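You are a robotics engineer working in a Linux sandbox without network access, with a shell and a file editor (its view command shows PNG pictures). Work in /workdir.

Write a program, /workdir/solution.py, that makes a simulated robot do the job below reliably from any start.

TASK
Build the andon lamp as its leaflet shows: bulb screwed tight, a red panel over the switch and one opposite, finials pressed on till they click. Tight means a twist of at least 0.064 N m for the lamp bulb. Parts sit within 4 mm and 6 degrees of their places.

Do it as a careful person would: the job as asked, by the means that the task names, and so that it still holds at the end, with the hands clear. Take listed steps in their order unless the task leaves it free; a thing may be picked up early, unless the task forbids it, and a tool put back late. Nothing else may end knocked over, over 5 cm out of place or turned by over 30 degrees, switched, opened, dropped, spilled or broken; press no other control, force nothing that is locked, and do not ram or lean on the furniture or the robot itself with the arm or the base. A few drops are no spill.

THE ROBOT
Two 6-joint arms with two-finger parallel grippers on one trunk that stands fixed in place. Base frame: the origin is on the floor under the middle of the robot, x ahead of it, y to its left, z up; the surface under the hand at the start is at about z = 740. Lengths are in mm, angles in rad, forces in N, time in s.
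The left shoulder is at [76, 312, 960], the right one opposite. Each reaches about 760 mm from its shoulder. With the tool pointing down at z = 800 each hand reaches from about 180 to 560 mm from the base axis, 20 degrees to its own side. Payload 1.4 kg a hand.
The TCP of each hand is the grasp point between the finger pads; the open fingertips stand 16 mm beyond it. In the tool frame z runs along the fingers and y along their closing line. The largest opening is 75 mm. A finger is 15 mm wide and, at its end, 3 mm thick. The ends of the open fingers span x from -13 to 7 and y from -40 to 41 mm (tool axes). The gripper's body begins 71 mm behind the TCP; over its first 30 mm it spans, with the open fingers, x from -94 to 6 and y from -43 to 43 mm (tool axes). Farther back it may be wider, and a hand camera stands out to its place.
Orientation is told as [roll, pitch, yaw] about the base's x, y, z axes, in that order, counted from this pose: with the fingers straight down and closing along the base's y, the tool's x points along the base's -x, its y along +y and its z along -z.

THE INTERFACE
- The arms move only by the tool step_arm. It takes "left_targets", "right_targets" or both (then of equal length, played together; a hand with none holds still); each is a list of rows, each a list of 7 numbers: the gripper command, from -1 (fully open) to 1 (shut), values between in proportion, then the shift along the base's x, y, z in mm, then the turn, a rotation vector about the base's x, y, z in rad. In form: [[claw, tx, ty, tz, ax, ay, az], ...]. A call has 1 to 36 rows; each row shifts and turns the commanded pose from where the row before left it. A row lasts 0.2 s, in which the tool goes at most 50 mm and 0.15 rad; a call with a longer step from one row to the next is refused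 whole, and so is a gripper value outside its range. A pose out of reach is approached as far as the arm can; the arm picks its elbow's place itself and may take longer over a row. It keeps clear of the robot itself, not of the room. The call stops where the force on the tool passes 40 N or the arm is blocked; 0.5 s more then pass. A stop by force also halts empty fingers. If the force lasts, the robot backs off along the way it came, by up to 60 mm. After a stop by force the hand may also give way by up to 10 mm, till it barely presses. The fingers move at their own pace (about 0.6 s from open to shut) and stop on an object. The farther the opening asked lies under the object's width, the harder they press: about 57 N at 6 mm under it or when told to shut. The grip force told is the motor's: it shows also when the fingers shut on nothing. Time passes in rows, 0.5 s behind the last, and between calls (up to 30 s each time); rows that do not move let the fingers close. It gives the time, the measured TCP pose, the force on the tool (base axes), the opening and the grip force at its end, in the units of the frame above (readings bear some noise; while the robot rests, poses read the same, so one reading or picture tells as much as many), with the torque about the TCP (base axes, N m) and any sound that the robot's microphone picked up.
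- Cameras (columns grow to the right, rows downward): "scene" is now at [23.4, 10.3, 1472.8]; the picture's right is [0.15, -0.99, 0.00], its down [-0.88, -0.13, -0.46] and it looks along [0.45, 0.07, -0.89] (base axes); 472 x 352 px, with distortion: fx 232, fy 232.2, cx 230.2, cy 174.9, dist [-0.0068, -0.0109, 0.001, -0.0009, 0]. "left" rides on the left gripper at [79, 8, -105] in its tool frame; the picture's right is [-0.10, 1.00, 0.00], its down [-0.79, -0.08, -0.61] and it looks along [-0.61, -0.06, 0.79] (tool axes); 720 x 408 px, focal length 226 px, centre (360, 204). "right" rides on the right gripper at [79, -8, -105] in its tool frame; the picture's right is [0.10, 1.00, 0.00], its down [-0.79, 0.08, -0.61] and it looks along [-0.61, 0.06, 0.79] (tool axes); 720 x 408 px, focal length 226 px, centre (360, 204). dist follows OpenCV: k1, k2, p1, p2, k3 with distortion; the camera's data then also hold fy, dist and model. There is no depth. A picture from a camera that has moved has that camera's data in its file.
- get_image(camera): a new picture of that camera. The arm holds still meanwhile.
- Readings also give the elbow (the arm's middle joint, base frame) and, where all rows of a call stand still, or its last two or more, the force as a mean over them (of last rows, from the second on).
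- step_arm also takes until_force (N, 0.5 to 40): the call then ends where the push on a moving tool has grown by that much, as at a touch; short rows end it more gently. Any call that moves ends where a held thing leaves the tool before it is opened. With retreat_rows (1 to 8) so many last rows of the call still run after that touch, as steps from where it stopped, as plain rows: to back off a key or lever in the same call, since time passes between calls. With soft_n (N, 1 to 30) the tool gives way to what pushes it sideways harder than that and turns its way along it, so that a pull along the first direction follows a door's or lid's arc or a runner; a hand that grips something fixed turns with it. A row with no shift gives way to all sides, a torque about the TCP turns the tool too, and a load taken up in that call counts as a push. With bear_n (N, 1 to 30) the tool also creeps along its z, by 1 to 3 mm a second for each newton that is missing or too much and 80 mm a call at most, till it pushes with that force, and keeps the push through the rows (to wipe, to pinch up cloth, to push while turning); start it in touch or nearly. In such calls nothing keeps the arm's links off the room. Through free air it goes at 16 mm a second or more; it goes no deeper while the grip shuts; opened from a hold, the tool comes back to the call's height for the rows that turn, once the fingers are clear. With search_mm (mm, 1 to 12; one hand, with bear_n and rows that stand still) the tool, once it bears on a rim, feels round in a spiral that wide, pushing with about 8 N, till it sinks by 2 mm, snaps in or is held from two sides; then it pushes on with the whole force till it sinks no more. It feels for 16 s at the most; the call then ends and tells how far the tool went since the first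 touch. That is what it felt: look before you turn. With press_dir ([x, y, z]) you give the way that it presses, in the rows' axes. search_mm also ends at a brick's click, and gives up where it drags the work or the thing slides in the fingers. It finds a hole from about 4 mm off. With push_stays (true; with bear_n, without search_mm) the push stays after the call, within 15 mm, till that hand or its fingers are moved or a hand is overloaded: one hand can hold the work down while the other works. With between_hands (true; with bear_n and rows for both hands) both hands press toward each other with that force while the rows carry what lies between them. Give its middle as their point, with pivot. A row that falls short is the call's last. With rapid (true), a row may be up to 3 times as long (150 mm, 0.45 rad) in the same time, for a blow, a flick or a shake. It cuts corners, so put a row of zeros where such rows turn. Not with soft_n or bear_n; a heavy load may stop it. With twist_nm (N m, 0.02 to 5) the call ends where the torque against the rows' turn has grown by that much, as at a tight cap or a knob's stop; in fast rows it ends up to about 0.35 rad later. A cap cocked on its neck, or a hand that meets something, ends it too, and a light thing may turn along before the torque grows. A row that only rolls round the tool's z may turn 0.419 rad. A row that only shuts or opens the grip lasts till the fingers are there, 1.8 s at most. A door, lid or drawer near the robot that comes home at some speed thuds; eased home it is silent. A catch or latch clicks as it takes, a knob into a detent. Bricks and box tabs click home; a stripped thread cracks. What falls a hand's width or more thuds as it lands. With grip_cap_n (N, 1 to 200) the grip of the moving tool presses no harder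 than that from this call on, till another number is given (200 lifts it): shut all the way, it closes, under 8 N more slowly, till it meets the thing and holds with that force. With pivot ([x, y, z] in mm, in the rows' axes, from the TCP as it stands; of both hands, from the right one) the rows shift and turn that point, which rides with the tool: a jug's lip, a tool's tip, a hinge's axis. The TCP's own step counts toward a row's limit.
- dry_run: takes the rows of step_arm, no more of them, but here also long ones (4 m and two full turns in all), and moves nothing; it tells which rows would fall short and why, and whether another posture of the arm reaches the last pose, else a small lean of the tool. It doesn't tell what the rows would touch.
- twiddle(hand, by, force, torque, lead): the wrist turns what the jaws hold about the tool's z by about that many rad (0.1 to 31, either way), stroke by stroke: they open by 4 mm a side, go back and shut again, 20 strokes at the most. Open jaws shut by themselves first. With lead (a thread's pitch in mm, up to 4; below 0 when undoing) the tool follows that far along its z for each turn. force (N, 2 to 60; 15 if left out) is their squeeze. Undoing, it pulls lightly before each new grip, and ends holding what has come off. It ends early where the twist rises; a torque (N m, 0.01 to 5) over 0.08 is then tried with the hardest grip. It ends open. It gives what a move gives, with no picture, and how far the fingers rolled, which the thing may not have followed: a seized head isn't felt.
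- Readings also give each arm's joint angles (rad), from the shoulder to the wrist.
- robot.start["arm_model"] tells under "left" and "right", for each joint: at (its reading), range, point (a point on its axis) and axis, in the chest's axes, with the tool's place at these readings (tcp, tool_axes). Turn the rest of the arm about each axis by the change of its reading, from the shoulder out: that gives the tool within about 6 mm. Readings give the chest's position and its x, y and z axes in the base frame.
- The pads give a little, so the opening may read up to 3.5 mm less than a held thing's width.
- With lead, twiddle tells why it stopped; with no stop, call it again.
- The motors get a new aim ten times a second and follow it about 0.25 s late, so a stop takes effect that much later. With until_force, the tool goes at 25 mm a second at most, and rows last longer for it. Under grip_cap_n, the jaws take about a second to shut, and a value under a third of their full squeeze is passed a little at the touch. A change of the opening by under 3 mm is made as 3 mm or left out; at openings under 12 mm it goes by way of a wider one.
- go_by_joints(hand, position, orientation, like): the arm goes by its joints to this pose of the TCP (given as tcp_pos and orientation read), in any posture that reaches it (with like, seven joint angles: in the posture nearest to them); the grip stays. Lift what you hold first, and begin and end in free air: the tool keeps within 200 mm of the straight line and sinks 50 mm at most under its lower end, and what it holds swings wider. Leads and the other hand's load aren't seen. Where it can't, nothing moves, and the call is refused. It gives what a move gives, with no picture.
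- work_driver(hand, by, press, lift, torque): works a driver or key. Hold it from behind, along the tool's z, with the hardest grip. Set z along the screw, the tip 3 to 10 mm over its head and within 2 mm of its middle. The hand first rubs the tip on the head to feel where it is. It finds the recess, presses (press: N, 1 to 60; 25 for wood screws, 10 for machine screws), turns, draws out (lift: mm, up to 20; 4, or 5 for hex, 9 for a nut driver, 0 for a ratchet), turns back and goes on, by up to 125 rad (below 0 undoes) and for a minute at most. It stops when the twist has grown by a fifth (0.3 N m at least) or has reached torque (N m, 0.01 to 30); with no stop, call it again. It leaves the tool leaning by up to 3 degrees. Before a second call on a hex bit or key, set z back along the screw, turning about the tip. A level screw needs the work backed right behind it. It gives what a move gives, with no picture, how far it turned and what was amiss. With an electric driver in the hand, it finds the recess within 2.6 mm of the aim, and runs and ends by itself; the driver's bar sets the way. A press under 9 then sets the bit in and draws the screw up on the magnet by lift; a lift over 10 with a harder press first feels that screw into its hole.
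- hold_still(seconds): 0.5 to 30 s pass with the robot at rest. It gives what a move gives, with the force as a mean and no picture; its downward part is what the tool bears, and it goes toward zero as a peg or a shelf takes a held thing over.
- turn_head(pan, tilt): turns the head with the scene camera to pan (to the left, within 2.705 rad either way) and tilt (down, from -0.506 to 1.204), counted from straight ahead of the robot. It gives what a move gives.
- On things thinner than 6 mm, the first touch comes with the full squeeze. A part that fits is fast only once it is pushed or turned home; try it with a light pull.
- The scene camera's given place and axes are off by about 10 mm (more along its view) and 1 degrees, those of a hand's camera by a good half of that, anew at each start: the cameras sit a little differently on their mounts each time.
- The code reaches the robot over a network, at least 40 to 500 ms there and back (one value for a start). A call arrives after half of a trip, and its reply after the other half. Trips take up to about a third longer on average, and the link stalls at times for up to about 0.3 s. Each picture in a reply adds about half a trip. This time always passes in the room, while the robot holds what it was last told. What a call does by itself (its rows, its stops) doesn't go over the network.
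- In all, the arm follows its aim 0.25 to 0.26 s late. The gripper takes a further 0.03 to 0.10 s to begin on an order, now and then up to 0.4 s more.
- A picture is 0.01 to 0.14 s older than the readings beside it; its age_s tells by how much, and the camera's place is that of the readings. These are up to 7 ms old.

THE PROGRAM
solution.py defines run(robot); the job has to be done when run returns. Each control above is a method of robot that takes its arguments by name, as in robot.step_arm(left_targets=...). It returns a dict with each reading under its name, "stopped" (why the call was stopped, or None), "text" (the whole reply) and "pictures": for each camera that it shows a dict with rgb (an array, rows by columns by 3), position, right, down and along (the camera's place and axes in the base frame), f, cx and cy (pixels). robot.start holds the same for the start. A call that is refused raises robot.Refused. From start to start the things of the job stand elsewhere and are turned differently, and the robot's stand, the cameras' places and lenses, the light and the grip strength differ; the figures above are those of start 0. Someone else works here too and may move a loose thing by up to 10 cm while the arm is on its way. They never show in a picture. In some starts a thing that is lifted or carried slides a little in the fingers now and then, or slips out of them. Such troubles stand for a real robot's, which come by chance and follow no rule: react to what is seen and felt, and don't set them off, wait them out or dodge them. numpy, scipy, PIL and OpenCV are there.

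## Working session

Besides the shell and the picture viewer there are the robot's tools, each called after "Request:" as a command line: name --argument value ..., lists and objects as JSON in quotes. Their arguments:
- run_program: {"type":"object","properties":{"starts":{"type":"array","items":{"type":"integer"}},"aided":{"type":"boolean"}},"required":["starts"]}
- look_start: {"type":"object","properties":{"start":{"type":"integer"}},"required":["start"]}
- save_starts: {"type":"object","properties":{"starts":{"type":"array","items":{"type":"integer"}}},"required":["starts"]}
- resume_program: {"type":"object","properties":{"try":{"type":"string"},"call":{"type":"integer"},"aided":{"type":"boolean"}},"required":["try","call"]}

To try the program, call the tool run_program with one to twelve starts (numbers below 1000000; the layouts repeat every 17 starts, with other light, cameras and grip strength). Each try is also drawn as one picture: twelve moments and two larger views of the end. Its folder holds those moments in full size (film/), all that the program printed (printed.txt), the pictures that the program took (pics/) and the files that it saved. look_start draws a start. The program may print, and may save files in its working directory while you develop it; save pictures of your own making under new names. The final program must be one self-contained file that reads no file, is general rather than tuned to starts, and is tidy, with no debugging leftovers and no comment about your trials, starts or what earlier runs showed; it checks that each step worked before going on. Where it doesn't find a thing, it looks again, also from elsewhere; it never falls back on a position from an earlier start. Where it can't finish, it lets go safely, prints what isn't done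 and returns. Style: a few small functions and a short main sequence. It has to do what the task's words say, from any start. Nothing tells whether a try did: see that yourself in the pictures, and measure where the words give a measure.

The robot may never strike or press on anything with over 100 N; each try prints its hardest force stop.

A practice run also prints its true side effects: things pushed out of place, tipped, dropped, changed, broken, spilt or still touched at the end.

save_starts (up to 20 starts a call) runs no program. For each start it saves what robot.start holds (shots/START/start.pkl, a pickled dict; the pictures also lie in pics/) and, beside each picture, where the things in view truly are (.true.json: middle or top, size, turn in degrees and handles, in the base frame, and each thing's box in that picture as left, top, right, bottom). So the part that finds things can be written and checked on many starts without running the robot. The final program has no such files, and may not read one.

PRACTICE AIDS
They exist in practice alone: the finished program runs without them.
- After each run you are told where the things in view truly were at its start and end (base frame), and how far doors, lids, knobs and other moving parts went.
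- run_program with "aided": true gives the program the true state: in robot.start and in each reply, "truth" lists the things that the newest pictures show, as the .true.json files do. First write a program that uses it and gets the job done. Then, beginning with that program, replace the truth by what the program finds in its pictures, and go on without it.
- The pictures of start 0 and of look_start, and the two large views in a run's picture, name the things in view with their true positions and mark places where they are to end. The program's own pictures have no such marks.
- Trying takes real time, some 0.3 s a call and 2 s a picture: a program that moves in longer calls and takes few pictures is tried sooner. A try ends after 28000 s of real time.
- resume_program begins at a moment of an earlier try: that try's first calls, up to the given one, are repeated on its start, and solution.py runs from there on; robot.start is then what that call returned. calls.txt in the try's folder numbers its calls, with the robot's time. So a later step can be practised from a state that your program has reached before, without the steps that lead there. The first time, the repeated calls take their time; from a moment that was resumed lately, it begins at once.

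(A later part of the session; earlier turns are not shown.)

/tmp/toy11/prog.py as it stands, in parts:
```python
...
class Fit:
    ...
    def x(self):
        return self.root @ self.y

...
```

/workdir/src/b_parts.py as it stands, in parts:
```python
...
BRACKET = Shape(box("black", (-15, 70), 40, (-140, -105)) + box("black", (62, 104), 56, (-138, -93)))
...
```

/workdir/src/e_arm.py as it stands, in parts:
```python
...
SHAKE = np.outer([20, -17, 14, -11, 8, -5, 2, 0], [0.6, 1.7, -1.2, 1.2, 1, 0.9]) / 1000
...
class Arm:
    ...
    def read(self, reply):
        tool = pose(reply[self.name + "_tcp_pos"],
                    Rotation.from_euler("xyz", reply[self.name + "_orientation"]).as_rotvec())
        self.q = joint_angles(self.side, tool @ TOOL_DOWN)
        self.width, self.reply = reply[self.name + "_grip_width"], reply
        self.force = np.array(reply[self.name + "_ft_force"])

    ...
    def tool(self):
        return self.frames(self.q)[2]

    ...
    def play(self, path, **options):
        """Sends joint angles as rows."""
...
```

```bash
cd /workdir && cat src/k_seats.py src/l_survey.py src/m_handle.py src/z_main.py; cat mk.py hooks.py
```

```text
# ---------------------------------------------------------------- the lamp as the leaflet shows it

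POST_FOOT, POST_TOP = BASE_TOP - 20.4, BASE_TOP + 124.1


class Seat:
    """Where a part belongs.  It begins to go in at the height entry above that, and is let go at one of the drops."""

    def __init__(self, kind, place, entry, across=False, drops=(0,), posts=()):
        self.kind, self.entry, self.drops, self.posts = kind, entry, drops, posts
        self.nominal, self.part = pose(place, across * np.pi / 2 * Z), None

    def shift(self):
        """How the seat follows the posts that it rests on."""
        if not self.posts:
            return np.zeros(6)
        tops = np.array([apply(seat.part.pose, 70 * Z) for seat in self.posts])
        ought = np.array([apply(seat.nominal, 70 * Z) for seat in self.posts])
        span, usual = tops[-1] - tops[0], ought[-1] - ought[0]
        return np.r_[(tops - ought).mean(0)[:2], 0, 0, 0, np.cross(usual, span)[2] / 110 ** 2]

    def aside(self):
        """A panel waits a little inward of its seat, clear of the pins."""
        return -14 * unit(self.nominal[:3, 3] * [1, 1, 0]) * ("panel" in self.kind)

    def depth(self, goal):
        """How far above a goal in this seat the part begins to go in."""
        return self.nominal[2, 3] + self.entry - goal[2, 3]

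    def onward_cost(self, bench, part, at):
        return self.best_move(bench, part, first_holds(bench, part, at)).cost

    def best_move(self, bench, part, options):
        return cheapest(best_move(bench, part, options, alike(self.kind, raised(self.nominal, drop)),
                                  self.entry + HOVER - drop, 3 * rank) for rank, drop in enumerate(self.drops))


def lamp_seats():
    """All seats in the order of the leaflet."""
    posts = {(a, b): Seat("post", (55 * a, 55 * b, POST_FOOT + 88), 20.4) for a, b in CORNERS}
    seats = [Seat("battery", (0, 0, POCKET_FLOOR + 8.5), 16.5, True, (8.5, 11)),
             Seat("holder", (0, 0, RECESS_FLOOR + 15.5), 5.6),
             Seat("bulb", (0, 0, RECESS_FLOOR + 31 + 18), 14), *posts.values()]

    def sides(kind, height, entry, across, drop):
        return [Seat(kind, (55 * s * across, 55 * s * (not across), height), entry, across, (0, drop),
                     [posts[(s, t) if across else (t, s)] for t in (1, -1)]) for s in (1, -1)]

    seats += sides("red panel", BASE_TOP + 62, 124.1, True, 20) + sides("cream panel", BASE_TOP + 62, 124.1, False, 20)
    seats += sides("plain rail", POST_TOP + 5.5, 31.5, False, 18) + sides("lipped rail", POST_TOP + 11, 20.5, True, 13)
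    return seats + [Seat("finial", (55 * a, 55 * b, POST_TOP + 22 + 9.1), 9.5, posts=[post])
                    for (a, b), post in posts.items()]


# ---------------------------------------------------------------- searching the bench

KIT = {"battery": 1, "holder": 1, "bulb": 1, "plain rail": 2, "lipped rail": 2, "finial": 4,
       "post": 4, "red panel": 2, "cream panel": 2}


def missing(bench):
    return [kind for kind, count in KIT.items() for _ in range(count - sum(t.kind == kind for t in bench.things))]


def places_near(point, radius):
    places = floor_grid(4, 10)
    return places[norm(places[:, :2] - point[:2], axis=1) < radius]


def note_parts(bench, views, places, least):
    """Adds the missing parts that the pictures show clearly enough."""
    absent = set()
    for kind in missing(bench):
        part = None if kind in absent else detect(bench, kind, views, places)
        if part and part.merit > least:
            bench.things.append(part)
            print("  found", kind, part.pose[:3, 3].round(), part.rest, part.flat, round(part.merit, 2))  #dbg
        else:
            absent.add(kind)


def look_round(bench, views, centre, radius, shots, kind=None):
    """Takes pictures round a point from ever new places, till the missing parts, or one of a kind, are found."""
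    points = floor_grid(30, 8)
    points = points[(bench.obstacles().gaps(points) > 5) & (norm(points[:, :2] - centre[:2], axis=1) < radius)]
    wish, wanted = np.ones(len(points)), missing(bench).count(kind)
    for least, distance in ((0.33, (270, 380)), (0.3, (200, 300)), (0.25, (170, 270))):
        for arm in sorted(bench.arms, key=lambda arm: -abs(arm.q - PARKED).max()):
            for _ in range(shots):
                q = best_viewpoint(bench, arm, points, wish, distance)
                if q is not None:
                    bench.travel(arm, q, shake=False)
                    view = bench.look(arm)
                    views += [study(bench, view)] * view.placed
                    shown = sharpness(view, view.pose, points, view.sees(bench.bodies()) + view.others)
                    wish *= 1 - 0.7 * shown.clip(0, 1.2) * view.placed
        note_parts(bench, views, places_near(centre, radius), least)
        if not missing(bench) or missing(bench).count(kind) < wanted:
            return


def survey(bench):
    """Gets the bearings of both arms, and looks for all parts."""
    views = [study(bench, get_bearings(bench))]
    base = np.array([[x, y, BASE_TOP] for x, y in 70 * np.array(CORNERS)])
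    for arm in bench.arms:
        for _ in range(4):
            bench.travel(arm, best_viewpoint(bench, arm, base + Z, np.ones(4), (330, 420), 215), shake=False)
            view = bench.look(arm)
            if view.placed:
                views.append(study(bench, view))
                break
        else:
            raise Setback(f"the {arm.name} hand's camera does not find the board")
    look_round(bench, views, 0 * X, 700, 3)


# ---------------------------------------------------------------- taking and setting down

JUST_TAKEN = np.array([0.8, 0.3, 0.8, 0.01, 0.012, 0.01])
SLIPPED = np.array([4, 0.5, 4, 0.03, 0.15, 0.03])
LET_GO = np.array([2, 2, 3, 0.04, 0.04, 0.04])


def nearest_alike(kind, T, other):
    return min(alike(kind, T), key=lambda same: norm(gap(same, other)[3:]))


def forget(bench, part, why):
    bench.things.remove(part)
    bench.last_seen[part.kind] = part.pose[:3, 3]
    raise Setback(why)


def inspect(bench, arm, part):
    """Corrects the pose of a part by a close picture; a part that is not there is forgotten."""
    if part.rest is None:
        part.cover = np.diag(np.square(STANDING if part.kind == "post" else IN_RACK))
        bench.look(arm, [part])
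        print("  standing", round(part.share, 2), twist(part.pose))  #dbg
        return
    view = study(bench, bench.look(arm))
    bench.things.remove(part)
    found = detect(bench, part.kind, [view], places_near(part.pose[:3, 3], 35), part)
    bench.things.append(part)
    if not found:
        forget(bench, part, f"the {part.kind} is not where it was")
    print("  seen", round(view.quality, 2), round(found.share, 2), round(found.merit, 2), found.rest, found.flat, mm(gap(part.pose, nearest_alike(part.kind, found.pose, part.pose))))  #dbg
    part.pose, part.rest = nearest_alike(part.kind, found.pose, part.pose), found.rest


def take(bench, part, move):
    """Picks a part up with the grasp of a move."""
    arm, hold, planned = move.arm, move.hold, part.pose
    arm.claw = claw_for(hold["width"] + SPARE)
    back = slid(-hold["approach"], Z)
    bench.travel(arm, arm.reachable(part.pose @ hold["tool"] @ back))
    inspect(bench, arm, part)
    change = gap(planned, part.pose)
    if norm(change[:3]) > 8 or norm(change[3:]) > 0.2:
        raise Setback(f"the {part.kind} lies otherwise than it seemed")
    tool = part.pose @ hold["tool"]
    if norm(gap(arm.tool, tool @ back)[:3]) > 2:
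        arm.settle(tool @ back, tries=1)
    arm.settle(tool, tries=1)
    print("  at grasp", mm(gap(tool, arm.tool)), arm.force)  #dbg
    if 1.5 < norm(gap(tool, arm.tool)[:3]) < 6:
        arm.settle(tool, tries=1)
    before = arm.tool
    arm.set_fingers(0, grip_cap_n=15 if part.kind == "bulb" else 30)
    print("  shut", arm.width, hold["width"], arm.reply[arm.name + "_gripper_force"], mm(gap(tool, before)), arm.force)  #dbg
    if not hold["width"] - 3.2 < arm.width < hold["width"] + 2.5:
        let_go(arm, hold["width"], hold["approach"])
        raise Setback(f"the fingers missed the {part.kind}")
    offset = (inv(arm.tool) @ tool)[:3, 3] * [1, 0, 1]
    part.pose, part.landmark = pose(offset) @ inv(hold["tool"]), False
    arm.held, arm.approach, arm.grip = part, hold["approach"], arm.width
    arm.glide(raised(arm.tool, LIFT + 8))


def let_go(arm, width, approach):
    """Takes the strain off the hand, opens it and draws it back."""
    arm.play([arm.q])
    arm.set_fingers(width + SPARE)
    if arm.held:
        arm.held.pose, arm.held = arm.tool @ arm.held.pose, None
    arm.glide(arm.tool @ slid(-approach - 4, Z))


def check_grasp(bench, arm, view):
    """Finds where the held part sits in the fingers now."""
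    part, tool = arm.held, arm.tool
    turn = block_diag(tool[:3, :3], tool[:3, :3])
    firm, slipped = (fitted(part.kind, tool @ part.pose, turn @ np.diag(spread ** 2) @ turn.T, [view], bench.bodies(), blurs)
                     for spread, blurs in ((JUST_TAKEN, (1.2,)), (SLIPPED, (6, 4, 2.5, 1.5))))
    found = slipped if slipped.share > firm.share + 0.07 else firm
    print("  grasp", round(firm.share, 2), round(slipped.share, 2), round(found.length), mm(gap(part.pose, inv(tool) @ firm.pose)), mm(gap(part.pose, inv(tool) @ slipped.pose)))  #dbg
    part.pose = inv(tool) @ found.pose


def line_up(bench, arm, seat, goal):
    """Brings the held part just over its seat, by the pictures; gives the pose at which to let it go."""
    part, posts = arm.held, [post.part for post in seat.posts]
    height = seat.depth(goal) + HOVER
    bench.travel(arm, arm.reachable(pose(seat.aside()) @ raised(goal, height) @ inv(part.pose)))
    for count in range(4):
        for post in posts:
            post.cover = np.diag(STANDING ** 2)
        view = bench.look(arm, posts)
        check_grasp(bench, arm, view)
        target = nudged(goal, seat.shift())
        miss = gap(arm.tool @ part.pose, raised(target, height))
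        print("  over", round(view.quality, 2), mm(miss), seat.shift()[:2], [round(p.share, 2) for p in posts])  #dbg
        if norm(miss[:2]) < (4 if count else 2.5) and norm(miss[2:] * [1, 150, 150, 150]) < 6:
            return target
        arm.settle(raised(target, height) @ inv(part.pose), tries=1)
    raise Setback(f"the {part.kind} does not come into line with its seat")


def lower(arm, goal, depth):
    """Lets the held part down towards the goal, which it begins to enter at that depth; gives the height left."""
    def height():
        return (arm.tool @ arm.held.pose - goal)[2, 3]

    end = goal @ inv(arm.held.pose)
    arm.settle(raised(end, depth + 5), 0.7, 3)
    print("  near", mm(gap(goal, arm.tool @ arm.held.pose)), round(depth, 1), arm.force)  #dbg
    arm.glide(raised(end, depth - 7), shake=True, speed=40)
    print("  in", mm(gap(goal, arm.tool @ arm.held.pose)), arm.force)  #dbg
    if height() > depth - 3:
        arm.play([arm.aim] * 3, bear_n=8, search_mm=4, press_dir=[0, 0, -1])
        arm.aim = arm.reachable(raised(arm.tool, -9))
        print("  search", mm(gap(goal, arm.tool @ arm.held.pose)), arm.force, arm.reply["stopped"], said(arm.reply))  #dbg
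        if height() > depth - 2.5:
            return height()
    end = raised(arm.tool, -height())
    while height() > 1:
        before = height()
        arm.glide(raised(end, max(before - 25, -5)), shake=before < 20, speed=60)
        print("  down", gap(goal, arm.tool @ arm.held.pose)[:3], arm.force, said(arm.reply))  #dbg
        if before - height() < 2:
            break
    return height()


def check_seat(bench, arm, seat, part):
    """Looks whether a part that was let go sits in its seat."""
    ought = nearest_alike(part.kind, nudged(seat.nominal, seat.shift()), part.pose)
    part.pose, part.cover, part.rest = ought, np.diag(LET_GO ** 2), None
    view = bench.look(arm, [part])
    print("  check", round(view.quality, 2), round(part.share, 2), round(part.length), mm(gap(ought, part.pose)))  #dbg
    part.pose, part.seated, part.landmark, seat.part = ought, True, part.kind == "post", part


def press_home(arm):
    end = arm.tool
    for push in range(8, 50, 4):
        arm.glide(raised(end, -push))
        print("  press", (arm.tool @ arm.held.pose)[:3, 3], arm.force, arm.reply["stopped"], said(arm.reply))  #dbg
        if "click" in arm.reply["text"] or arm.force[2] > 32:
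            return


def screw_bulb(bench, arm, part):
    tool = pose(part.pose[:3, 3] + 18 * Z) @ spin(2, np.linspace(-np.pi, np.pi, 37)) @ TOOL_DOWN
    arm = max(bench.arms, key=lambda a: a.angles(tool)[1].max())
    tool = tool[arm.angles(slid(45, Z) @ tool)[1].argmax()]
    arm.claw = claw_for(32 + SPARE)
    bench.travel(arm, arm.reachable(raised(tool, 45)))
    bench.look(arm)
    arm.settle(raised(tool, 45))
    arm.settle(tool)
    for _ in range(2):
        arm.read(bench.robot.twiddle(hand=arm.name, by=12, force=10, torque=0.08, lead=2))
        print("  twiddle", mm(gap(tool, arm.tool)), arm.width, arm.reply["stopped"], said(arm.reply))  #dbg
    arm.aim = arm.q
    arm.glide(raised(arm.tool, 45))
    part.cover = np.diag(LET_GO ** 2)
    bench.look(arm, [part])
    print("  bulb", part.share, part.pose[:3, 3])  #dbg


def put_in(bench, seat, move):
    """Sets the held part into its seat."""
    arm, part = move.arm, move.arm.held
    goal = line_up(bench, arm, seat, move.goal)
    depth = seat.depth(goal)
    left = lower(arm, goal, depth)
    if left > (depth - 3 if depth < seat.entry - 1 else 2.5) and seat.kind not in ("bulb", "finial"):
        arm.glide(raised(arm.tool, depth + HOVER - left))
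        raise Setback(f"the {part.kind} does not go in")
    if seat.kind == "finial":
        press_home(arm)
    let_go(arm, move.hold["width"], move.hold["approach"])
    check_seat(bench, arm, seat, part)
    if seat.kind == "bulb":
        try:  #dbg
            screw_bulb(bench, arm, part)
        except Setback as why:  #dbg
            print(why)  #dbg


def put_down(bench, move):
    """Sets the held part down on the board."""
    arm, part = move.arm, move.arm.held
    bench.travel(arm, arm.reachable(raised(move.goal, LIFT) @ inv(part.pose)))
    check_grasp(bench, arm, bench.look(arm))
    arm.glide(raised(move.goal, -2) @ inv(part.pose), shake=True)
    let_go(arm, move.hold["width"], move.hold["approach"])
    part.pose, part.rest = move.goal, move.rest
    inspect(bench, arm, part)


def parts_for(bench, seat):
    """The parts that could go into a seat; where none is known, it is looked for."""
    for centre, radius, shots in ((bench.last_seen.get(seat.kind), 150, 1), (0 * X, 700, 3), (None, 0, 0)):
        parts = [t for t in bench.things if t.kind == seat.kind and not t.seated]
        if parts:
            return [arm.held for arm in bench.arms if arm.held] or parts
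        if centre is not None:
            look_round(bench, [], centre, radius, shots, seat.kind)
    raise Setback(f"no {seat.kind} is in sight")


def next_move(bench, seat):
    """The part to move next, and how: into its seat, or else to a place from where that can be done."""
    offers = [(part, first_holds(bench, part)) for part in parts_for(bench, seat)]
    for plan in (seat.best_move, functools.partial(detour, onward=seat.onward_cost)):
        part, move = min(((part, plan(bench, part, options)) for part, options in offers), key=lambda pair: pair[1].cost)
        if move.cost < np.inf:
            return part, move
    raise Setback(f"no grasp reaches the {seat.kind}")


def install(bench, seat):
    """Brings a part to its seat; tells whether that worked."""
    for _ in range(6):
        try:
            part, move = next_move(bench, seat)
            print(" ", move.arm.name, round(move.cost, 1), part.pose[:3, 3], "to", move.goal[:3, 3], np.degrees(np.arccos(-np.array([(T @ move.hold["tool"])[2, 2] for T in (part.pose, move.goal)]).clip(-1, 1))).round())  #dbg
            if not move.arm.held:
                take(bench, part, move)
            if move.rest is None:
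                put_in(bench, seat, move)
                return True
            put_down(bench, move)
        except Setback as why:
            print("  setback:", why)  #dbg
            recover(bench)
    return False


def recover(bench):
    """Notes what the hands have lost."""
    for arm in bench.arms:
        part = arm.held
        if part and arm.width < arm.grip - 2.5:
            arm.held = None
            bench.things.remove(part)
            bench.last_seen[part.kind] = (arm.tool @ part.pose)[:3, 3]


def run(robot):
    bench, seats = Bench(robot), lamp_seats()
    bench, seats = resume(bench, seats, survey)  #dbg
    for seat in seats:
        if seat.part:  #dbg
            continue  #dbg
        checkpoint(bench, seats, seat)  #dbg
        if not install(bench, seat) and any(arm.held for arm in bench.arms):
            return
    for arm in bench.arms:
        bench.travel(arm, PARKED, shake=False)
"""mk.py -> final file; mk.py - -> with debugging; mk.py RUNDIR CALL -> for resume_program; mk.py exp.py"""
import glob,sys
s=''.join(open(f).read() for f in sorted(glob.glob('/workdir/src/[a-z]_*.py'))); a=sys.argv[1:]
if a:
    s+='\n'+open('/workdir/hooks.py').read()+(open(a[0]).read() if a[0].endswith('.py') else '')
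    s+=f'\nRESUME={(a[-2],int(a[-1])) if len(a)>1 else None}'
    s+='''
_run=run
def run(robot):
    open('prog.py','w').write(open('/workdir/solution.py').read())
    REC.append(rec.Rec(robot))
    try: _run(REC[0])
    except Exception: print(traceback.format_exc()); builtins.print('CRASH')
'''
else: s=''.join(l for l in s.splitlines(True) if '#dbg' not in l)
open('/workdir/solution.py','w').write(s); compile(s,'solution.py','exec'); print(s.count('\n'),'lines')
import sys,os,time; sys.path.insert(0,'/workdir')
import rec
np.set_printoptions(precision=1,suppress=True,linewidth=200)
def said(reply):
    return ' | '.join(l for l in reply['text'].split('\n') if not l.startswith(('time','left','right','chest','head pan','truth')))[:260]
def checkpoint(bench,seats,seat):
    n=bench.robot.n; print(f'== {seat.kind} {seat.nominal[:2,3]} call {n} t={max(a.reply["time"] for a in bench.arms):.0f} cpu={time.process_time():.0f}',flush=True)
    rec.dump((bench,seats),f'state{n}.pkl',globals())
def resume(bench,seats,survey):
    if not RESUME: survey(bench); return bench,seats
    bench.robot.n=RESUME[1]
    return rec.restore(f'/workdir/runs/{RESUME[0]}/state{RESUME[1]}.pkl',globals(),bench.robot)
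import builtins,traceback
LOG=open('log.txt','w')
def print(*a,**k): builtins.print(*([f'[{REC[0].n}]'] if REC else []),*a,file=LOG,flush=True)
REC=[]
def mm(g): return g*[1,1,1,1e3,1e3,1e3]
```

```bash
cd /workdir && cat /tmp/toy11/log.txt | head -120; cat toy.py
```

```text
[23]   found battery [-169. -201.    8.] 0 True 0.73
[23]   found holder [ -35. -211.   16.] 0 True 0.65
[23]   found bulb [  19. -388.   16.] 0 True 0.6
[23]   found plain rail [-50. 275.   6.] 0 True 0.74
[23]   found plain rail [ 21. 513.  -5.] 0 True 0.76
[23]   found lipped rail [-80. 330.  11.] 0 True 0.62
[23]   found lipped rail [-50. 410.  11.] 0 True 0.62
[23]   found finial [-177.  -12.    9.] 0 True 0.68
[23]   found finial [ -73. -120.    9.] 0 True 0.64
[23]   found finial [-153.   69.    9.] 0 True 0.65
[23]   found finial [ -24. -120.    9.] 0 True 0.66
[23] == battery [0. 0.] call 23 t=44 cpu=60
[23]   left 5.6 [-169.  -201.     8.5] to [ 0.   0.  30.2] [7. 8.]
[26]   seen 0.71 0.97 0.73 0 True [ 0.   0.1  0.  -0.4 -0.  -0.1]
[27]   at grasp [-0.  0. -0. -0. -0.  0.] [0 0 0]
[28]   shut 29.00569402475182 30.0 0 [-0.  0. -0. -0. -0.  0.] [0 0 0]
[31]   grasp 0.01 0.17 207 [ 0.  0.  0. -0.  0. -0.] [ -9.5   0.1  -5.5  -0.6 413.7   3.7]
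[31]   over 0.78 [  -0.1    8.6   -6.7 -413.7    0.5    3.8] [0. 0.] []
[33]   grasp 0.21 0.36 165 [ 1.1  0.   0.8  0.2 -6.3 -0.3] [ -9.8   0.1  -1.8   1.1 -40.2   2.3]
[33]   over 0.78 [-0.1  7.4 -6.7 40.4  0.6  2.3] [0. 0.] []
[35]   grasp 0.33 0.38 117 [ 1.6  0.   1.4  0.7 -9.5 -0.5] [ -5.    0.6   3.3  25.7 215.   31.8]
[35]   over 0.78 [-0.  -0.7  2.   9.5 -0.7 -0.2] [0. 0.] []
[36]   near [-0.  0. 13. -0. -0. -0.] 8.0 [0 0 0]
[37]   in [-0.  0.  1. -0. -0. -0.] [0 0 0]
[41]   check 0.72 0.0 32 [0. 0. 0. 0. 0. 0.]
[41] == holder [0. 0.] call 41 t=82 cpu=71
[41]   right 1.3 [ -35.  -211.    15.5] to [ 0.   0.  45.2] [7. 8.]
[44]   seen 0.7 0.94 0.65 0 True [-0.   0.  -0.  -0.6 -0.1 -1.2]
[45]   at grasp [-0. -0. -0. -0.  0. -0.] [0 0 0]
[46]   shut 25.537610658686 26.5 0 [-0. -0. -0. -0.  0. -0.] [0 0 0]
[49]   grasp 0.01 0.14 394 [ 0.  -0.   0.1 -0.2 -0.2 -0.1] [  -4.7    0.1   -0.3   -8.4 -401.6    9.6]
[49]   over 0.82 [   4.1   -2.3    0.4 -194.9 -351.4   10.8] [0. 0.] []
[51]   grasp 0.01 0.05 397 [-0.   0.  -0.   0.2  0.2  0.1] [ -5.8   0.3  -5.6   9.6 128.3   5.5]
[51]   over 0.78 [ 0.1 -0.  -0.  -0.   0.1 -0.2] [0. 0.] []
[52]   near [-0.  -0.  10.6 -0.   0.  -0. ] 5.6 [0 0 0]
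[53]   in [-0.  -0.  -1.4 -0.   0.  -0. ] [0 0 0]
[57]   check 0.68 0.07 304 [ 0.8  1.  -0.3 -5.4  4.9 -0.4]
[57] == bulb [0. 0.] call 57 t=118 cpu=81
[57]   right 5.9 [  18.8 -387.5   16.2] to [-144.8 -227.3   16.2] [30. 30.]
[60]   seen 0.64 0.8 0.49 0 True [ 0.2 -0.5 -0.1  0.4 -0.1  5.6]
[61]   at grasp [-0.  0. -0.  0.  0. -0.] [0 0 0]
[62]   shut 31.330235840430177 32.0 0 [-0.  0. -0.  0.  0. -0.] [0 0 0]
[65]   grasp 0.03 0.08 379 [-0.   0.  -0.  -0.1  0.  -0. ] [ -11.    -0.4   -4.4    4.1 -126.3   10.6]
[70]   seen 0.65 0.79 0.52 0 True [ 0.  -0.2 -0.  -0.4 -0.1  0.7]
[70]   right 2.8 [-144.7 -227.4   16.1] to [ 0.   0.  78.7] [50. 40.]
[72]   seen 0.73 0.52 0.39 0 True [-0.   0.5  0.   0.4  0.1 -4.3]
[73]   at grasp [-0. -0. -0.  0. -0.  0.] [0 0 0]
[74]   shut 31.386505233348174 32.0 0 [-0. -0. -0.  0. -0.  0.] [0 0 0]
[77]   grasp 0.05 0.05 372 [ 0.   0.   0.  -1.2  0.2  1. ] [-4.4  0.1 -1.3  1.6 47.7 -0.4]
[77]   over 0.72 [-0.1  0.1 -0.  -1.7 -0.3  0.3] [0. 0.] []
[78]   near [-0. -0. 19. -0.  0.  0.] 14.0 [0 0 0]
[79]   in [-0. -0.  7. -0.  0.  0.] [0 0 0]
[79] Traceback (most recent call last):
  File "/workdir/solution.py", line 1816, in run
    try: _run(REC[0])
         ~~~~^^^^^^^^
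  File "/workdir/solution.py", line 1788, in run
    if not install(bench, seat) and any(arm.held for arm in bench.arms):
           ~~~~~~~^^^^^^^^^^^^^
  File "/workdir/solution.py", line 1762, in install
    put_in(bench, seat, move)
    ~~~~~~^^^^^^^^^^^^^^^^^^^
  File "/workdir/solution.py", line 1706, in put_in
    left = lower(arm, goal, depth)
  File "/workdir/solution.py", line 1657, in lower
    arm.glide(raised(end, max(before - 25, -5)), shake=before < 20, speed=60)
    ~~~~~~~~~^^^^^^^^^^^^^^^^^^^^^^^^^^^^^^^^^^^^^^^^^^^^^^^^^^^^^^^^^^^^^^^^
  File "/workdir/solution.py", line 696, in glide
    self.play(path + list(path[-1] + SHAKE) * shake)
                     ~~~~~~~~~~~~~~~~~~~~~~~^~~~~~~
TypeError: can't multiply sequence by non-int of type 'numpy.bool'

"""offline kinematic stand-in: python toy.py START [drop=N] [move=N]"""
import runpy,os,sys,types,pickle,json,time
os.chdir('/workdir'); import t16,lay; from dev import *
def render(cam,f,c,size,bodies):
    W,H=size; Zb=np.full((H,W),1e4,np.float32); im=np.zeros((H,W,3),np.float32)+COLOURS['room']; cols=np.array(list(COLOURS.values()),np.float32); up=inv(cam)[:3,2]
    light=unit(up+.35*inv(cam)[:3,0]+.2*inv(cam)[:3,1])
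    for sh,T in bodies:
        T=inv(cam)@T
        for pl,co,m in zip(sh.planes_at(T).astype(np.float32),apply(T,sh.corners),sh.material):
            if (co[:,2]<1).all(): continue
            uv=c+f*co[:,:2]/np.maximum(co[:,2:],1); lo,hi=(uv.min(0),uv.max(0)+2) if (co[:,2]>1).all() else (np.zeros(2),np.array(size))
            x0,y0=np.clip(lo,0,size).astype(int); x1,y1=np.clip(hi,0,size).astype(int)
            if x1<=x0 or y1<=y0: continue
            pl=np.unique(pl,axis=0); u=((np.arange(x0,x1)-c[0])/f).astype(np.float32)[None,None]; v=((np.arange(y0,y1)-c[1])/f).astype(np.float32)[None,:,None]
            sl=pl[:,0,None,None]*u+pl[:,1,None,None]*v+pl[:,2,None,None]+np.float32(1e-9); r=-pl[:,3,None,None]/sl; e=np.where(sl<0,r,-1e9); near=e.max(0)
            hit=(near<np.where(sl>0,r,1e9).min(0))&(near>1)&(near<Zb[y0:y1,x0:x1])
            if hit.any(): Zb[y0:y1,x0:x1][hit]=near[hit]; im[y0:y1,x0:x1][hit]=cols[m]*np.exp(.35*(pl[e[:,hit].argmax(0),:3]@light-1))[:,None]
    return (cv2.GaussianBlur(im,(0,0),.7)+np.random.normal(0,1.5,im.shape)).clip(0,255).astype(np.uint8)
class Toy:
    class Refused(Exception): pass
    def __init__(s,n,opt):
        s.b=t16.fake(n); s.st=pickle.load(open(f'shots/{n}/start.pkl','rb')); s.t=0; s.opt=opt; s.rng=np.random.default_rng(n); s.picks=0; s.turned=0
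        while sum(t.kind=='finial' for t in s.b.things)<4:
            p=np.r_[s.rng.uniform(-190,60),s.rng.uniform(-200,90),9.1]
            if s.b.obstacles().gaps(p[None])[0]>40: s.b.things.append(Thing('finial',pose(p)))
        for a in s.b.arms: a.read(s.st); a.errors[ZERO][3:]=s.rng.normal(0,.03,3); a.cmd=links(a.side,a.q)[2]
        s.seats=lamp_seats(); s.start={**s.reply(),'pictures':{c:s.pic(c) for c in('left','right','scene')}}
    def reply(s,stopped=None,text=''):
        r=dict(stopped=stopped,text=text,time=s.t)
        for a in s.b.arms:
            T=links(a.side,a.q)[2]; r.update({a.name+'_tcp_pos':T[:3,3],a.name+'_orientation':Rotation.from_matrix((T@TOOL_DOWN)[:3,:3]).as_euler('xyz'),a.name+'_grip_width':a.width,a.name+'_ft_force':[0,0,0],a.name+'_torque':[0,0,0],a.name+'_gripper_force':0})
        return r
    def pic(s,c):
        bodies=s.b.bodies()+[x for a in s.b.arms for x in s.b.arm_bodies(a) if x[0] is not BRACKET or a.name!=c]; p=dict(s.st['pictures'][c]); p.pop('dist',0); a=s.b.arms[c=='right']
        if c=='scene': told=View(p).told; cam=a.stand@told
        else: cam=a.tool@a.mount; told=links(a.side,a.q)[2]@a.mount; p.update(right=told[:3,0],down=told[:3,1],along=told[:3,2],position=told[:3,3])
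        p['rgb']=render(cam,p['f'],np.array([p['cx'],p['cy']])-.5,p['rgb'].shape[1::-1],bodies); return p
    def get_image(s,camera): return {**s.reply(),'pictures':{camera:s.pic(camera)}}
    def turn_head(s,**k): return s.reply()
    def twiddle(s,**k): return s.reply(text='the twist rose')
    def rest(s,t):
        for seat in s.seats:
            for G in alike(t.kind,seat.nominal) if seat.kind==t.kind else []:
                g=gap(G,t.pose)
                if norm(g[:2])<3 and norm(g[3:])<.15 and g[2]<seat.entry: t.pose=G; print('   TOY seated',t.kind,g[:3]); return
        R=max(LOOKS[t.kind][1],key=lambda R:abs(R[2,:3]@t.pose[2,:3])) if t.kind not in('bulb','post') else None
        if t.kind in('bulb','post') or t.kind=='finial' and t.pose[2,2]<.8: T=pose(turn=np.arctan2(t.pose[1,2],t.pose[0,2])*Z)@ON_END
        else:
            k=abs(t.pose[2,:3]).argmax(); d=t.pose[:3,k]*np.sign(t.pose[2,k]); T=pose(turn=unit(np.cross(d,Z))*np.arccos(d[2].clip(-1,1)))@t.pose
        h=t.pose[2,3]; T[:3,3]=t.pose[:3,3]; t.pose=raised(T,ground(T[:3,3])-apply(T,t.shape.points)[:,2].min()); print('   TOY put down',t.kind,t.pose[:3,3],'fell %.0f'%(h-t.pose[2,3]))
    def step_arm(s,**k):
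        a=s.b.arms['right_targets' in k]; rows=k[a.name+'_targets']; s.t+=.2*len(rows)+.9; assert 0<len(rows)<=36; worst=9
        for r in rows:
            assert norm(r[1:4])<=50 and norm(r[4:])<=.15,r
            a.cmd=nudged(a.cmd,np.array(r[1:])); a.q=joint_angles(a.side,a.cmd); w=OPEN*(1-r[0])/2
            if reach_left(a.q)<-.07: print('   TOY out of reach',a.q)
            if a.held and w>a.width+1: t=a.held; t.pose=a.tool@t.pose; a.held=None; s.rest(t)
            if not a.held:
                if w<1<a.width:
                    for t in s.b.things:
                        if t.kind in HOLDS and norm((t.pose-a.tool)[:3,3])<120:
                            x,y,z=apply(inv(a.tool)@t.pose,skin(t.shape,3)).T; m=(abs(x)<7)&(z<16)&(z>-5)&(abs(y)<a.width/2)
                            if m.sum()>3: a.held=t; t.pose=pose(-Y*(y[m].max()+y[m].min())/2)@inv(a.tool)@t.pose; w=np.ptp(y[m])-1; s.picks+=1; s.since=0; break
                a.width=w
            if not a.held: worst=min(worst,arm_clearance(a,a.q[None],s.b.obstacles(),a.width+2)[0]) if len(rows)<8 or r is rows[-1] else worst
        if worst<-2.5: print('   TOY hand overlaps by %.1f'%worst)
        if a.held:
            s.since+=1
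            if s.picks==s.opt.get('drop') and s.since==3: t=a.held; t.pose=pose([-120,-60*a.side,50])@pose(turn=[0,0,1]); a.held=None; a.width=0; s.rest(t); return s.reply('the thing left the tool')
            if a.held.kind=='finial' and abs((a.tool@a.held.pose)[2,3]-s.seats[-1].nominal[2,3])<2: return s.reply(text='click')
        return s.reply()
if __name__=='__main__':
    n=int(sys.argv[1]); r=Toy(n,{a.split('=')[0]:int(a.split('=')[1]) for a in sys.argv[2:]}); d=f'/tmp/toy{n}'; os.makedirs(d,exist_ok=True); os.chdir(d)
    G=runpy.run_path('/workdir/solution.py'); G['run'](r)
    print('TOY END',sum(any(t.kind==s.kind and norm((t.pose-s.nominal)[:3,3])<1 for t in r.b.things) for s in r.seats),'of 19','t=%.0f'%r.t)
```

```bash
cd /workdir && python - <<'E'
import re
def sub(f,a,b):
    s=open(f).read(); assert a in s,(f,a); open(f,'w').write(s.replace(a,b))
sub('toy.py',"if x[0] is not BRACKET or a.name!=c]; p=","if x[0] is not BRACKET or a.name!=c]+[(a.held.shape,a.tool@a.held.pose) for a in s.b.arms if a.held]; p=")
sub('src/e_arm.py',"self.play(path + list(path[-1] + SHAKE) * shake)\n\n    def settle","self.play(path + list(path[-1] + SHAKE) if shake else path)\n\n    def settle")
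sub('src/m_handle.py',"slipped.share > firm.share + 0.07 else firm","slipped.share > max(firm.share + 0.07, 0.4) else firm")
E
cat rec.py dbg.py; python mk.py -
```

```text
import pickle,glob,copy,time,traceback,numpy as np,cv2
def strip(r):
    r=dict(r)
    if r.get('pictures'): r['pictures']={c:{**p,'rgb':cv2.imencode('.png',p['rgb'],[cv2.IMWRITE_PNG_COMPRESSION,1])[1]} for c,p in r['pictures'].items()}
    return r
def unstrip(r):
    r=dict(r)
    if r.get('pictures'): r['pictures']={c:{**p,'rgb':cv2.imdecode(p['rgb'],1)} for c,p in r['pictures'].items()}
    return r
class Rec:
    def __init__(s,robot):
        s.r=robot; s.start=robot.start; s.Refused=robot.Refused; s.f=open('calls.pkl','wb'); s.n=0; s.put('start',{},robot.start); s.truth=robot.start.get('truth')
    def put(s,name,k,r): pickle.dump((name,k,strip(r)),s.f); s.f.flush()
    def __getattr__(s,name):
        def call(**k):
            r=getattr(s.r,name)(**k); s.n+=1; s.put(name,k,r); s.truth=r.get('truth',s.truth); return r
        return call
def calls(run,start='*'):
    f=open(glob.glob(f'/workdir/runs/{int(run):03d}_start{start}/calls.pkl')[0],'rb'); L=[]
    try:
        while 1: L.append(pickle.load(f))
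    except (EOFError,pickle.UnpicklingError): return L
class End(BaseException): pass
class Replay:
    class Refused(Exception): pass
    def __init__(s,run,upto=1e9): s.L=calls(run); s.start=unstrip(s.L[0][2]); s.n=0; s.upto=upto; s.truth=s.start.get('truth')
    def __getattr__(s,name):
        def call(**k):
            if s.n>=s.upto or s.n+1>=len(s.L): raise End()
            s.n+=1; nm,kk,r=s.L[s.n]; assert nm==name,(s.n,nm,name); s.truth=r.get('truth',s.truth); return unstrip(r)
        return call
def dump(obj,path,G):
    names={id(v):k for k,v in G.items() if isinstance(v,type) and v.__module__==G['Arm'].__module__ or isinstance(v,G['Shape'])}; names.update({id(v):'S:'+k for k,v in G['SHAPES'].items()})
    class P(pickle.Pickler):
        def persistent_id(s,o): return 'ROBOT' if isinstance(o,(Rec,Replay)) else names.get(id(o))
    with open(path,'wb') as f: P(f).dump((obj,G['RANDOM'].bit_generator.state))
def restore(path,G,robot):
    class U(pickle.Unpickler):
        def persistent_load(s,n): return robot if n=='ROBOT' else G['SHAPES'][n[2:]] if n[:2]=='S:' else G[n]
    obj,G['RANDOM'].bit_generator.state=U(open(path,'rb')).load(); return obj
from dat import *
def rd(run,s): return glob.glob(f'/workdir/runs/{int(run):03d}_start{s}')[0]
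def states(run,s): return sorted(int(f.split('state')[1][:-4]) for f in glob.glob(rd(run,s)+'/state*.pkl'))
def restore(run,s,n,C): return rec.restore(rd(run,s)+f'/state{n}.pkl',globals(),types.SimpleNamespace(start=rec.unstrip(C[0][2])))
def view_at(b,C,u):
    for a in b.arms: a.read([c[2] for c in C[:u] if 'left_tcp_pos' in c[2]][-1])
    cam=C[u][1]['camera']; return b.arms[cam=='right'],View(rec.unstrip(C[u][2])['pictures'][cam])
def survey_views(run,s):
    C=rec.calls(run,s); n=states(run,s)[0]; b,_=restore(run,s,n,C); b.found=b.loose(); b.things=[t for t in b.things if t not in b.found]; V=[]
    for u in range(6,n+1):
        if C[u][0]=='get_image' and C[u][1]['camera']!='scene':
            a,v=view_at(b,C,u); b.look(a,view=v); v.n=u
            if v.placed: V.append(study(b,v))
    return b,V
def pics(run,s,ns,cols=2,scale=1,box=None):
    C=rec.calls(run,s); ims=[]
    for n in ns:
        while C[n][0]!='get_image': n+=1
        im=list(rec.unstrip(C[n][2])['pictures'].values())[0]['rgb']; im=np.ascontiguousarray(im[::-1,::-1] if im.shape[1]>700 else im)
        ims.append(zoom(im,box or (0,0,9999,9999),scale,.8))
    sheet(ims,cols,labels=ns)
def crop(v,p,r,s=200):
    c=apply(inv(v.pose),np.array(p,float)); uv=v.project(c); r=r*v.f/max(c[2],1)
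    return cv2.warpAffine(v.rgb,np.array([[-2*r/s,0,uv[0]+r],[0,-2*r/s,uv[1]+r]]),(s,s),flags=cv2.INTER_CUBIC|cv2.WARP_INVERSE_MAP) if c[2]>20 and v.holds(uv) else None
1817 lines
```

Request:
run_program --starts '[15,11]' --aided true

```text
start 15: the program ran to its end; ended at 373 s after 100 calls; force stops 0; side effects: an holder is still touched; picture: runs/013_start15/film.png
truly, at the start (base frame, mm): battery pack middle [337.0, -113.0, 759.0], turned -64.0 degrees; bulb holder middle [242.0, -82.0, 766.0], turned -60.0 degrees; lamp post middle [515.0, -70.0, 839.0], turned -90.0 degrees; red lamp panel middle [283.0, 270.0, 813.0], turned -90.0 degrees; plain rail middle [390.0, 375.0, 756.0], turned 0.0 degrees; lamp post middle [515.0, -130.0, 839.0], turned -90.0 degrees; cream lamp panel middle [353.0, 270.0, 813.0], turned -90.0 degrees; plain rail middle [390.0, 420.0, 756.0], turned 0.0 degrees; lamp post middle [515.0, -190.0, 839.0], turned -90.0 degrees; red lamp panel middle [423.0, 270.0, 813.0], turned -90.0 degrees; lipped rail middle [509.0, 482.0, 762.0], turned 89.0 degrees; lamp post middle [515.0, -250.0, 839.0], turned -90.0 degrees; cream lamp panel middle [493.0, 270.0, 813.0], turned -90.0 degrees; lipped rail middle [388.0, 608.0, 751.0], turned -66.0 degrees; lamp bulb middle [255.0, -203.0, 767.0], turned -61.0 degrees; brass finial middle [265.0, 106.0, 760.0], turned 139.0 degrees
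truly, at the end (base frame, mm): bulb holder middle [439.0, 100.0, 813.0], turned 91.0 degrees; lamp post middle [515.0, -70.0, 839.0], turned -90.0 degrees; red lamp panel middle [283.0, 270.0, 813.0], turned -90.0 degrees; plain rail middle [390.0, 375.0, 756.0], turned 0.0 degrees; lamp post middle [515.0, -130.0, 839.0], turned -90.0 degrees; cream lamp panel middle [353.0, 270.0, 813.0], turned -90.0 degrees; plain rail middle [390.0, 420.0, 756.0], turned 0.0 degrees; lamp post middle [515.0, -190.0, 839.0], turned -90.0 degrees; red lamp panel middle [423.0, 270.0, 813.0], turned -90.0 degrees; lipped rail middle [509.0, 482.0, 762.0], turned 89.0 degrees; lamp post middle [515.0, -250.0, 839.0], turned -90.0 degrees; cream lamp panel middle [493.0, 270.0, 813.0], turned -90.0 degrees; lipped rail middle [388.0, 608.0, 751.0], turned -66.0 degrees; lamp bulb middle [259.0, -204.0, 767.0], turned -9.0 degrees; brass finial middle [265.0, 106.0, 760.0], turned 139.0 degrees; brass finial middle [469.0, -85.0, 760.0], turned 88.0 degrees

start 11: the program ran to its end; ended at 779 s after 220 calls; force stops 0; side effects: an post2 is still touched; picture: runs/013_start11/film.png
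truly, at the start (base frame, mm): battery pack middle [271.0, -151.0, 759.0], turned 92.0 degrees; bulb holder middle [405.0, -161.0, 766.0], turned -37.0 degrees; lamp post middle [515.0, -120.0, 839.0], turned -90.0 degrees; red lamp panel middle [283.0, 220.0, 813.0], turned -90.0 degrees; plain rail middle [390.0, 325.0, 756.0], turned 0.0 degrees; lamp post middle [515.0, -180.0, 839.0], turned -90.0 degrees; cream lamp panel middle [353.0, 220.0, 813.0], turned -90.0 degrees; plain rail middle [461.0, 563.0, 745.0], turned -18.0 degrees; lamp post middle [515.0, -240.0, 839.0], turned -90.0 degrees; red lamp panel middle [423.0, 220.0, 813.0], turned -90.0 degrees; lipped rail middle [360.0, 380.0, 762.0], turned 174.0 degrees; lamp post middle [515.0, -300.0, 839.0], turned -90.0 degrees; cream lamp panel middle [493.0, 220.0, 813.0], turned -90.0 degrees; lipped rail middle [390.0, 460.0, 762.0], turned 0.0 degrees; lamp bulb middle [459.0, -338.0, 767.0], turned 66.0 degrees; brass finial middle [263.0, 38.0, 760.0], turned -116.0 degrees
truly, at the end (base frame, mm): battery pack middle [422.0, 58.0, 780.0], turned 98.0 degrees; bulb holder middle [265.0, -167.0, 766.0], turned -167.0 degrees; lamp post middle [500.0, 110.0, 839.0], turned 1.0 degrees; red lamp panel middle [283.0, 220.0, 813.0], turned -90.0 degrees; plain rail middle [390.0, 325.0, 756.0], turned 0.0 degrees; lamp post middle [508.0, 11.0, 860.0], turned -95.0 degrees; cream lamp panel middle [353.0, 220.0, 813.0], turned -90.0 degrees; plain rail middle [461.0, 563.0, 745.0], turned -18.0 degrees; lamp post middle [515.0, -240.0, 839.0], turned -90.0 degrees; red lamp panel middle [423.0, 220.0, 813.0], turned -90.0 degrees; lipped rail middle [360.0, 380.0, 762.0], turned 174.0 degrees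; lamp post middle [515.0, -300.0, 839.0], turned -90.0 degrees; cream lamp panel middle [494.0, 220.0, 813.0], turned -90.0 degrees; lipped rail middle [390.0, 460.0, 762.0], turned 0.0 degrees; lamp bulb middle [417.0, 53.0, 805.0], turned -171.0 degrees; brass finial middle [263.0, 38.0, 760.0], turned -116.0 degrees
```

```bash
cd /workdir; cat runs/013_start15/log.txt | cut -c1-260
```

```text
[23]   found battery [-103. -213.    8.] 0 True 0.62
[23]   found holder [-198. -183.   16.] 0 True 0.42
[23]   found bulb [-184. -303.   16.] 0 True 0.5
[23]   found plain rail [-50. 275.   5.] 0 True 0.54
[23]   found plain rail [-50. 320.   5.] 0 True 0.55
[23]   found lipped rail [ 68. 382.  11.] 0 True 0.57
[23]   found lipped rail [-52. 508.   0.] 0 True 0.42
[23]   found finial [-175.    6.    9.] 0 True 0.48
[23]   found finial [  30. -187.    8.] 1 True 0.53
[23]   found finial [ 118. -114.    8.] 1 True 0.38
[23]   found finial [ 116. -441.    8.] 1 True 0.33
[23] == battery [0. 0.] call 23 t=55 cpu=47
[23]   left 5.6 [-102.8 -213.1    8.4] to [ 0.   0.  30.2] [8. 8.]
[26]   seen 0.76 0.68 0.34 0 False [ 0.  -0.3 -1.3 -9.3 -8.5 -0.2]
[27]   at grasp [-0.2  0.9 -1.6  2.4 -3.5 -3.7] [-1.2  0.8  0.1]
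[29]   shut 29.1 30.0 28.3 [-0.1  3.1 -3.7  8.5  8.   7.3] [-0.7  2.   0.6]
[32]   grasp 0.58 0.56 219 [ 0.5 -0.  -0.1 -1.5 -1.9  0.9] [ -1.   -0.3   1.7  -9.8 -23.9  -9.3]
[32]   over 0.67 [  3.1   2.2  -0.5   6.8 -11.7   7.1] [0. 0.] []
[34]   grasp 0.6 0.68 222 [ 0.1  0.1 -0.1  0.5  2.2  3.3] [ -2.6   0.3   3.5   7.9 -32.9   8.4]
[34]   over 0.68 [-1.1  2.7  2.  37.6 -4.9 10.4] [0. 0.] []
[36]   grasp 0.67 0.65 228 [-0.   0.  -0.1 -0.2 -2.9 -0.1] [-0.1  0.1 -0.  -1.7 -4.4 -1.4]
[36]   over 0.7 [-0.7 -0.1  0.4  4.   1.8 -6.2] [0. 0.] []
[39]   near [ 0.6  0.1 14.6 -2.1 -2.6 -2.8] 8.0 [-2.2  0.5 -0.5]
[40]   in [ 1.1 -0.9  2.3  1.  -3.8  3.2] [-1.2  0.7 -1.1]
[41]   down [ 1.7 -0.4  2. ] [0.1 0.1 1.5] 
[45]   check 0.69 0.81 36 [-0.   2.4 -3.9  8.2  5.   6.7]
[45] == holder [0. 0.] call 45 t=141 cpu=55
[45]   left 1.2 [-197.8 -182.5   15.5] to [ 0.   0.  45.2] [0. 0.]
[47]   seen 0.7 0.59 0.36 0 True [-0.2  0.8  0.  -1.5  0.6  0.4]
[48]   at grasp [ 0.2 -0.1  1.3 -1.6 -1.2 -1. ] [-0.3 -0.9  0. ]
[49]   shut 25.6 26.5 30.2 [ 0.2 -0.1  1.3 -1.6 -1.2 -1. ] [-1.3  0.6  0.2]
[52]   grasp 0.64 0.68 645 [  0.1   0.    0.7   2.3 -10.8  -0.9] [  0.1  -0.1   1.    2.  -42.2   0.1]
[52]   over 0.56 [ 2.2  4.4  1.4 -1.6  7.5  2.3] [0. 0.] []
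[54]   grasp 0.69 0.7 656 [ 0.  -0.1  0.1  0.8 -8.6 -0.4] [  0.   -0.1   0.2   2.3 -26.6   0.6]
[54]   over 0.61 [ -0.4  -1.6  -0.1 -16.7  13.1  -2.7] [0. 0.] []
[57]   near [ 0.5 -0.3 14.1 -1.6 -7.2 -2.6] 5.6 [-2.1  0.9  3.5]
[58]   in [ 0.5 -1.1 13.3 -8.6 -1.6  1.7] [-2.8  1.8  8.3]
[59]   search [  1.   -1.6  13.7 -35.8  -9.5  17. ] [-1.1  0.2  9.6] None the left tool went since the first touch: [0.6, 0.0, 0.5]
[60]   setback: the holder does not go in
[60]   left 0.6 [-0.5 -0.  15.8] to [ 0.   0.  45.2] [180.   1.]
[62]   grasp 0.69 0.69 657 [-0.1 -0.   0.1  1.2 -6.   0.8] [ -0.   -0.1   0.1   1.6 -20.5   0.9]
[62]   over 0.58 [  0.   -1.6   3.5 -17.9  10.3  13.4] [0. 0.] []
[65]   near [ 0.2  0.3 13.2 -4.4 -1.9 -0.6] 5.6 [-2.6  1.6  7.7]
[66]   in [ 0.3 -0.6 11.8 -6.4  1.6 -0.5] [ 1.2 -0.6 13.3]
[67]   search [  0.6  -0.2  13.  -19.9   5.3   0.1] [ 2.4 -0.3  9.5] None the left tool went since the first touch: [0.4, 0.5, 0.3]
[68]   setback: the holder does not go in
[68]   left 0.6 [-0.6 -0.1 15.9] to [ 0.   0.  45.2] [180.   1.]
[70]   grasp 0.69 0.69 654 [-0.2  0.  -0.  -0.  -7.5  1.4] [ -0.1  -0.    0.    0.2 -22.4   0.3]
[70]   over 0.54 [ -0.3  -1.7   3.7 -18.1  12.9  -3.1] [0. 0.] []
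[73]   near [ 0.  -0.1 13.3 -0.1 -3.   3.7] 5.6 [-1.2  0.   8. ]
[74]   in [ -0.3  -0.6  11.9 -10.1  -2.8  -0.8] [-1.4  0.9 12. ]
[75]   search [  0.6  -0.2  12.8 -20.6  10.1  15.6] [ 2.6 -0.4 10.4] None the left tool went since the first touch: [0.8, 0.3, 0.3]
[76]   setback: the holder does not go in
[76]   left 0.6 [-0.8 -0.  15.9] to [ 0.   0.  45.2] [180.   2.]
[78]   grasp 0.67 0.69 657 [ -0.2   0.    0.    1.1 -10.    0.5] [ -0.1  -0.    0.   -0.3 -26.3  -1.9]
[78]   over 0.52 [  1.   -1.4   3.4 -15.3   9.8  11.9] [0. 0.] []
[81]   near [ 0.8  0.3 13.6 -0.   1.4  0.7] 5.6 [-0.9  1.2  9. ]
[82]   in [  0.3  -0.2  12.  -13.3  -2.    3.5] [-2.3  2.2 12.1]
[83]   search [  1.5   0.9  12.9 -26.2  14.6  15.8] [ 3.2 -0.4 10.5] None the left tool went since the first touch: [0.8, 0.1, 0.3]
[84]   setback: the holder does not go in
[84]   left 0.6 [-1.   0.  15.9] to [ 0.   0.  45.2] [180.   2.]
[86]   grasp 0.6 0.63 659 [ -0.3   0.   -0.1  -0.5 -13.4  -0.1] [ -0.1  -0.   -0.1  -2.5 -41.3  -3.1]
[86]   over 0.58 [  0.8  -0.5   3.8 -18.2  13.9  11.5] [0. 0.] []
[89]   near [ 0.   0.3 13.2  0.1 -2.6  2.2] 5.6 [-1.2  0.5  8.3]
[90]   in [-0.1 -0.5 11.8 -8.4  1.8 -1.4] [-1.1  1.7 11.1]
[91]   search [  0.9   0.1  12.7 -19.   16.2  14.9] [ 2.8 -1.2 10.3] None the left tool went since the first touch: [0.8, 0.3, 0.1]
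[92]   setback: the holder does not go in
[92]   left 0.6 [-1.3  0.  15.8] to [ 0.   0.  45.2] [180.   3.]
[94]   grasp 0.6 0.64 650 [ -0.2   0.1  -0.1   1.1 -19.2   0.8] [ -0.2   0.    0.2   0.4 -38.4  -0.4]
[94]   over 0.53 [  2.   -0.3   3.8 -20.4  17.   12.8] [0. 0.] []
[97]   near [ 0.7  0.5 13.6 -0.6 -2.8  2.2] 5.6 [0.1 0.1 8.1]
[98]   in [  0.1  -0.6  12.6 -11.1  -2.    4.9] [-0.8  1.8 13. ]
[99]   search [  0.7  -0.2  13.6 -27.4   4.3  11. ] [-0.4 -0.3 10.3] None the left tool went since the first touch: [0.5, -0.1, 0.3]
[100]   setback: the holder does not go in
```

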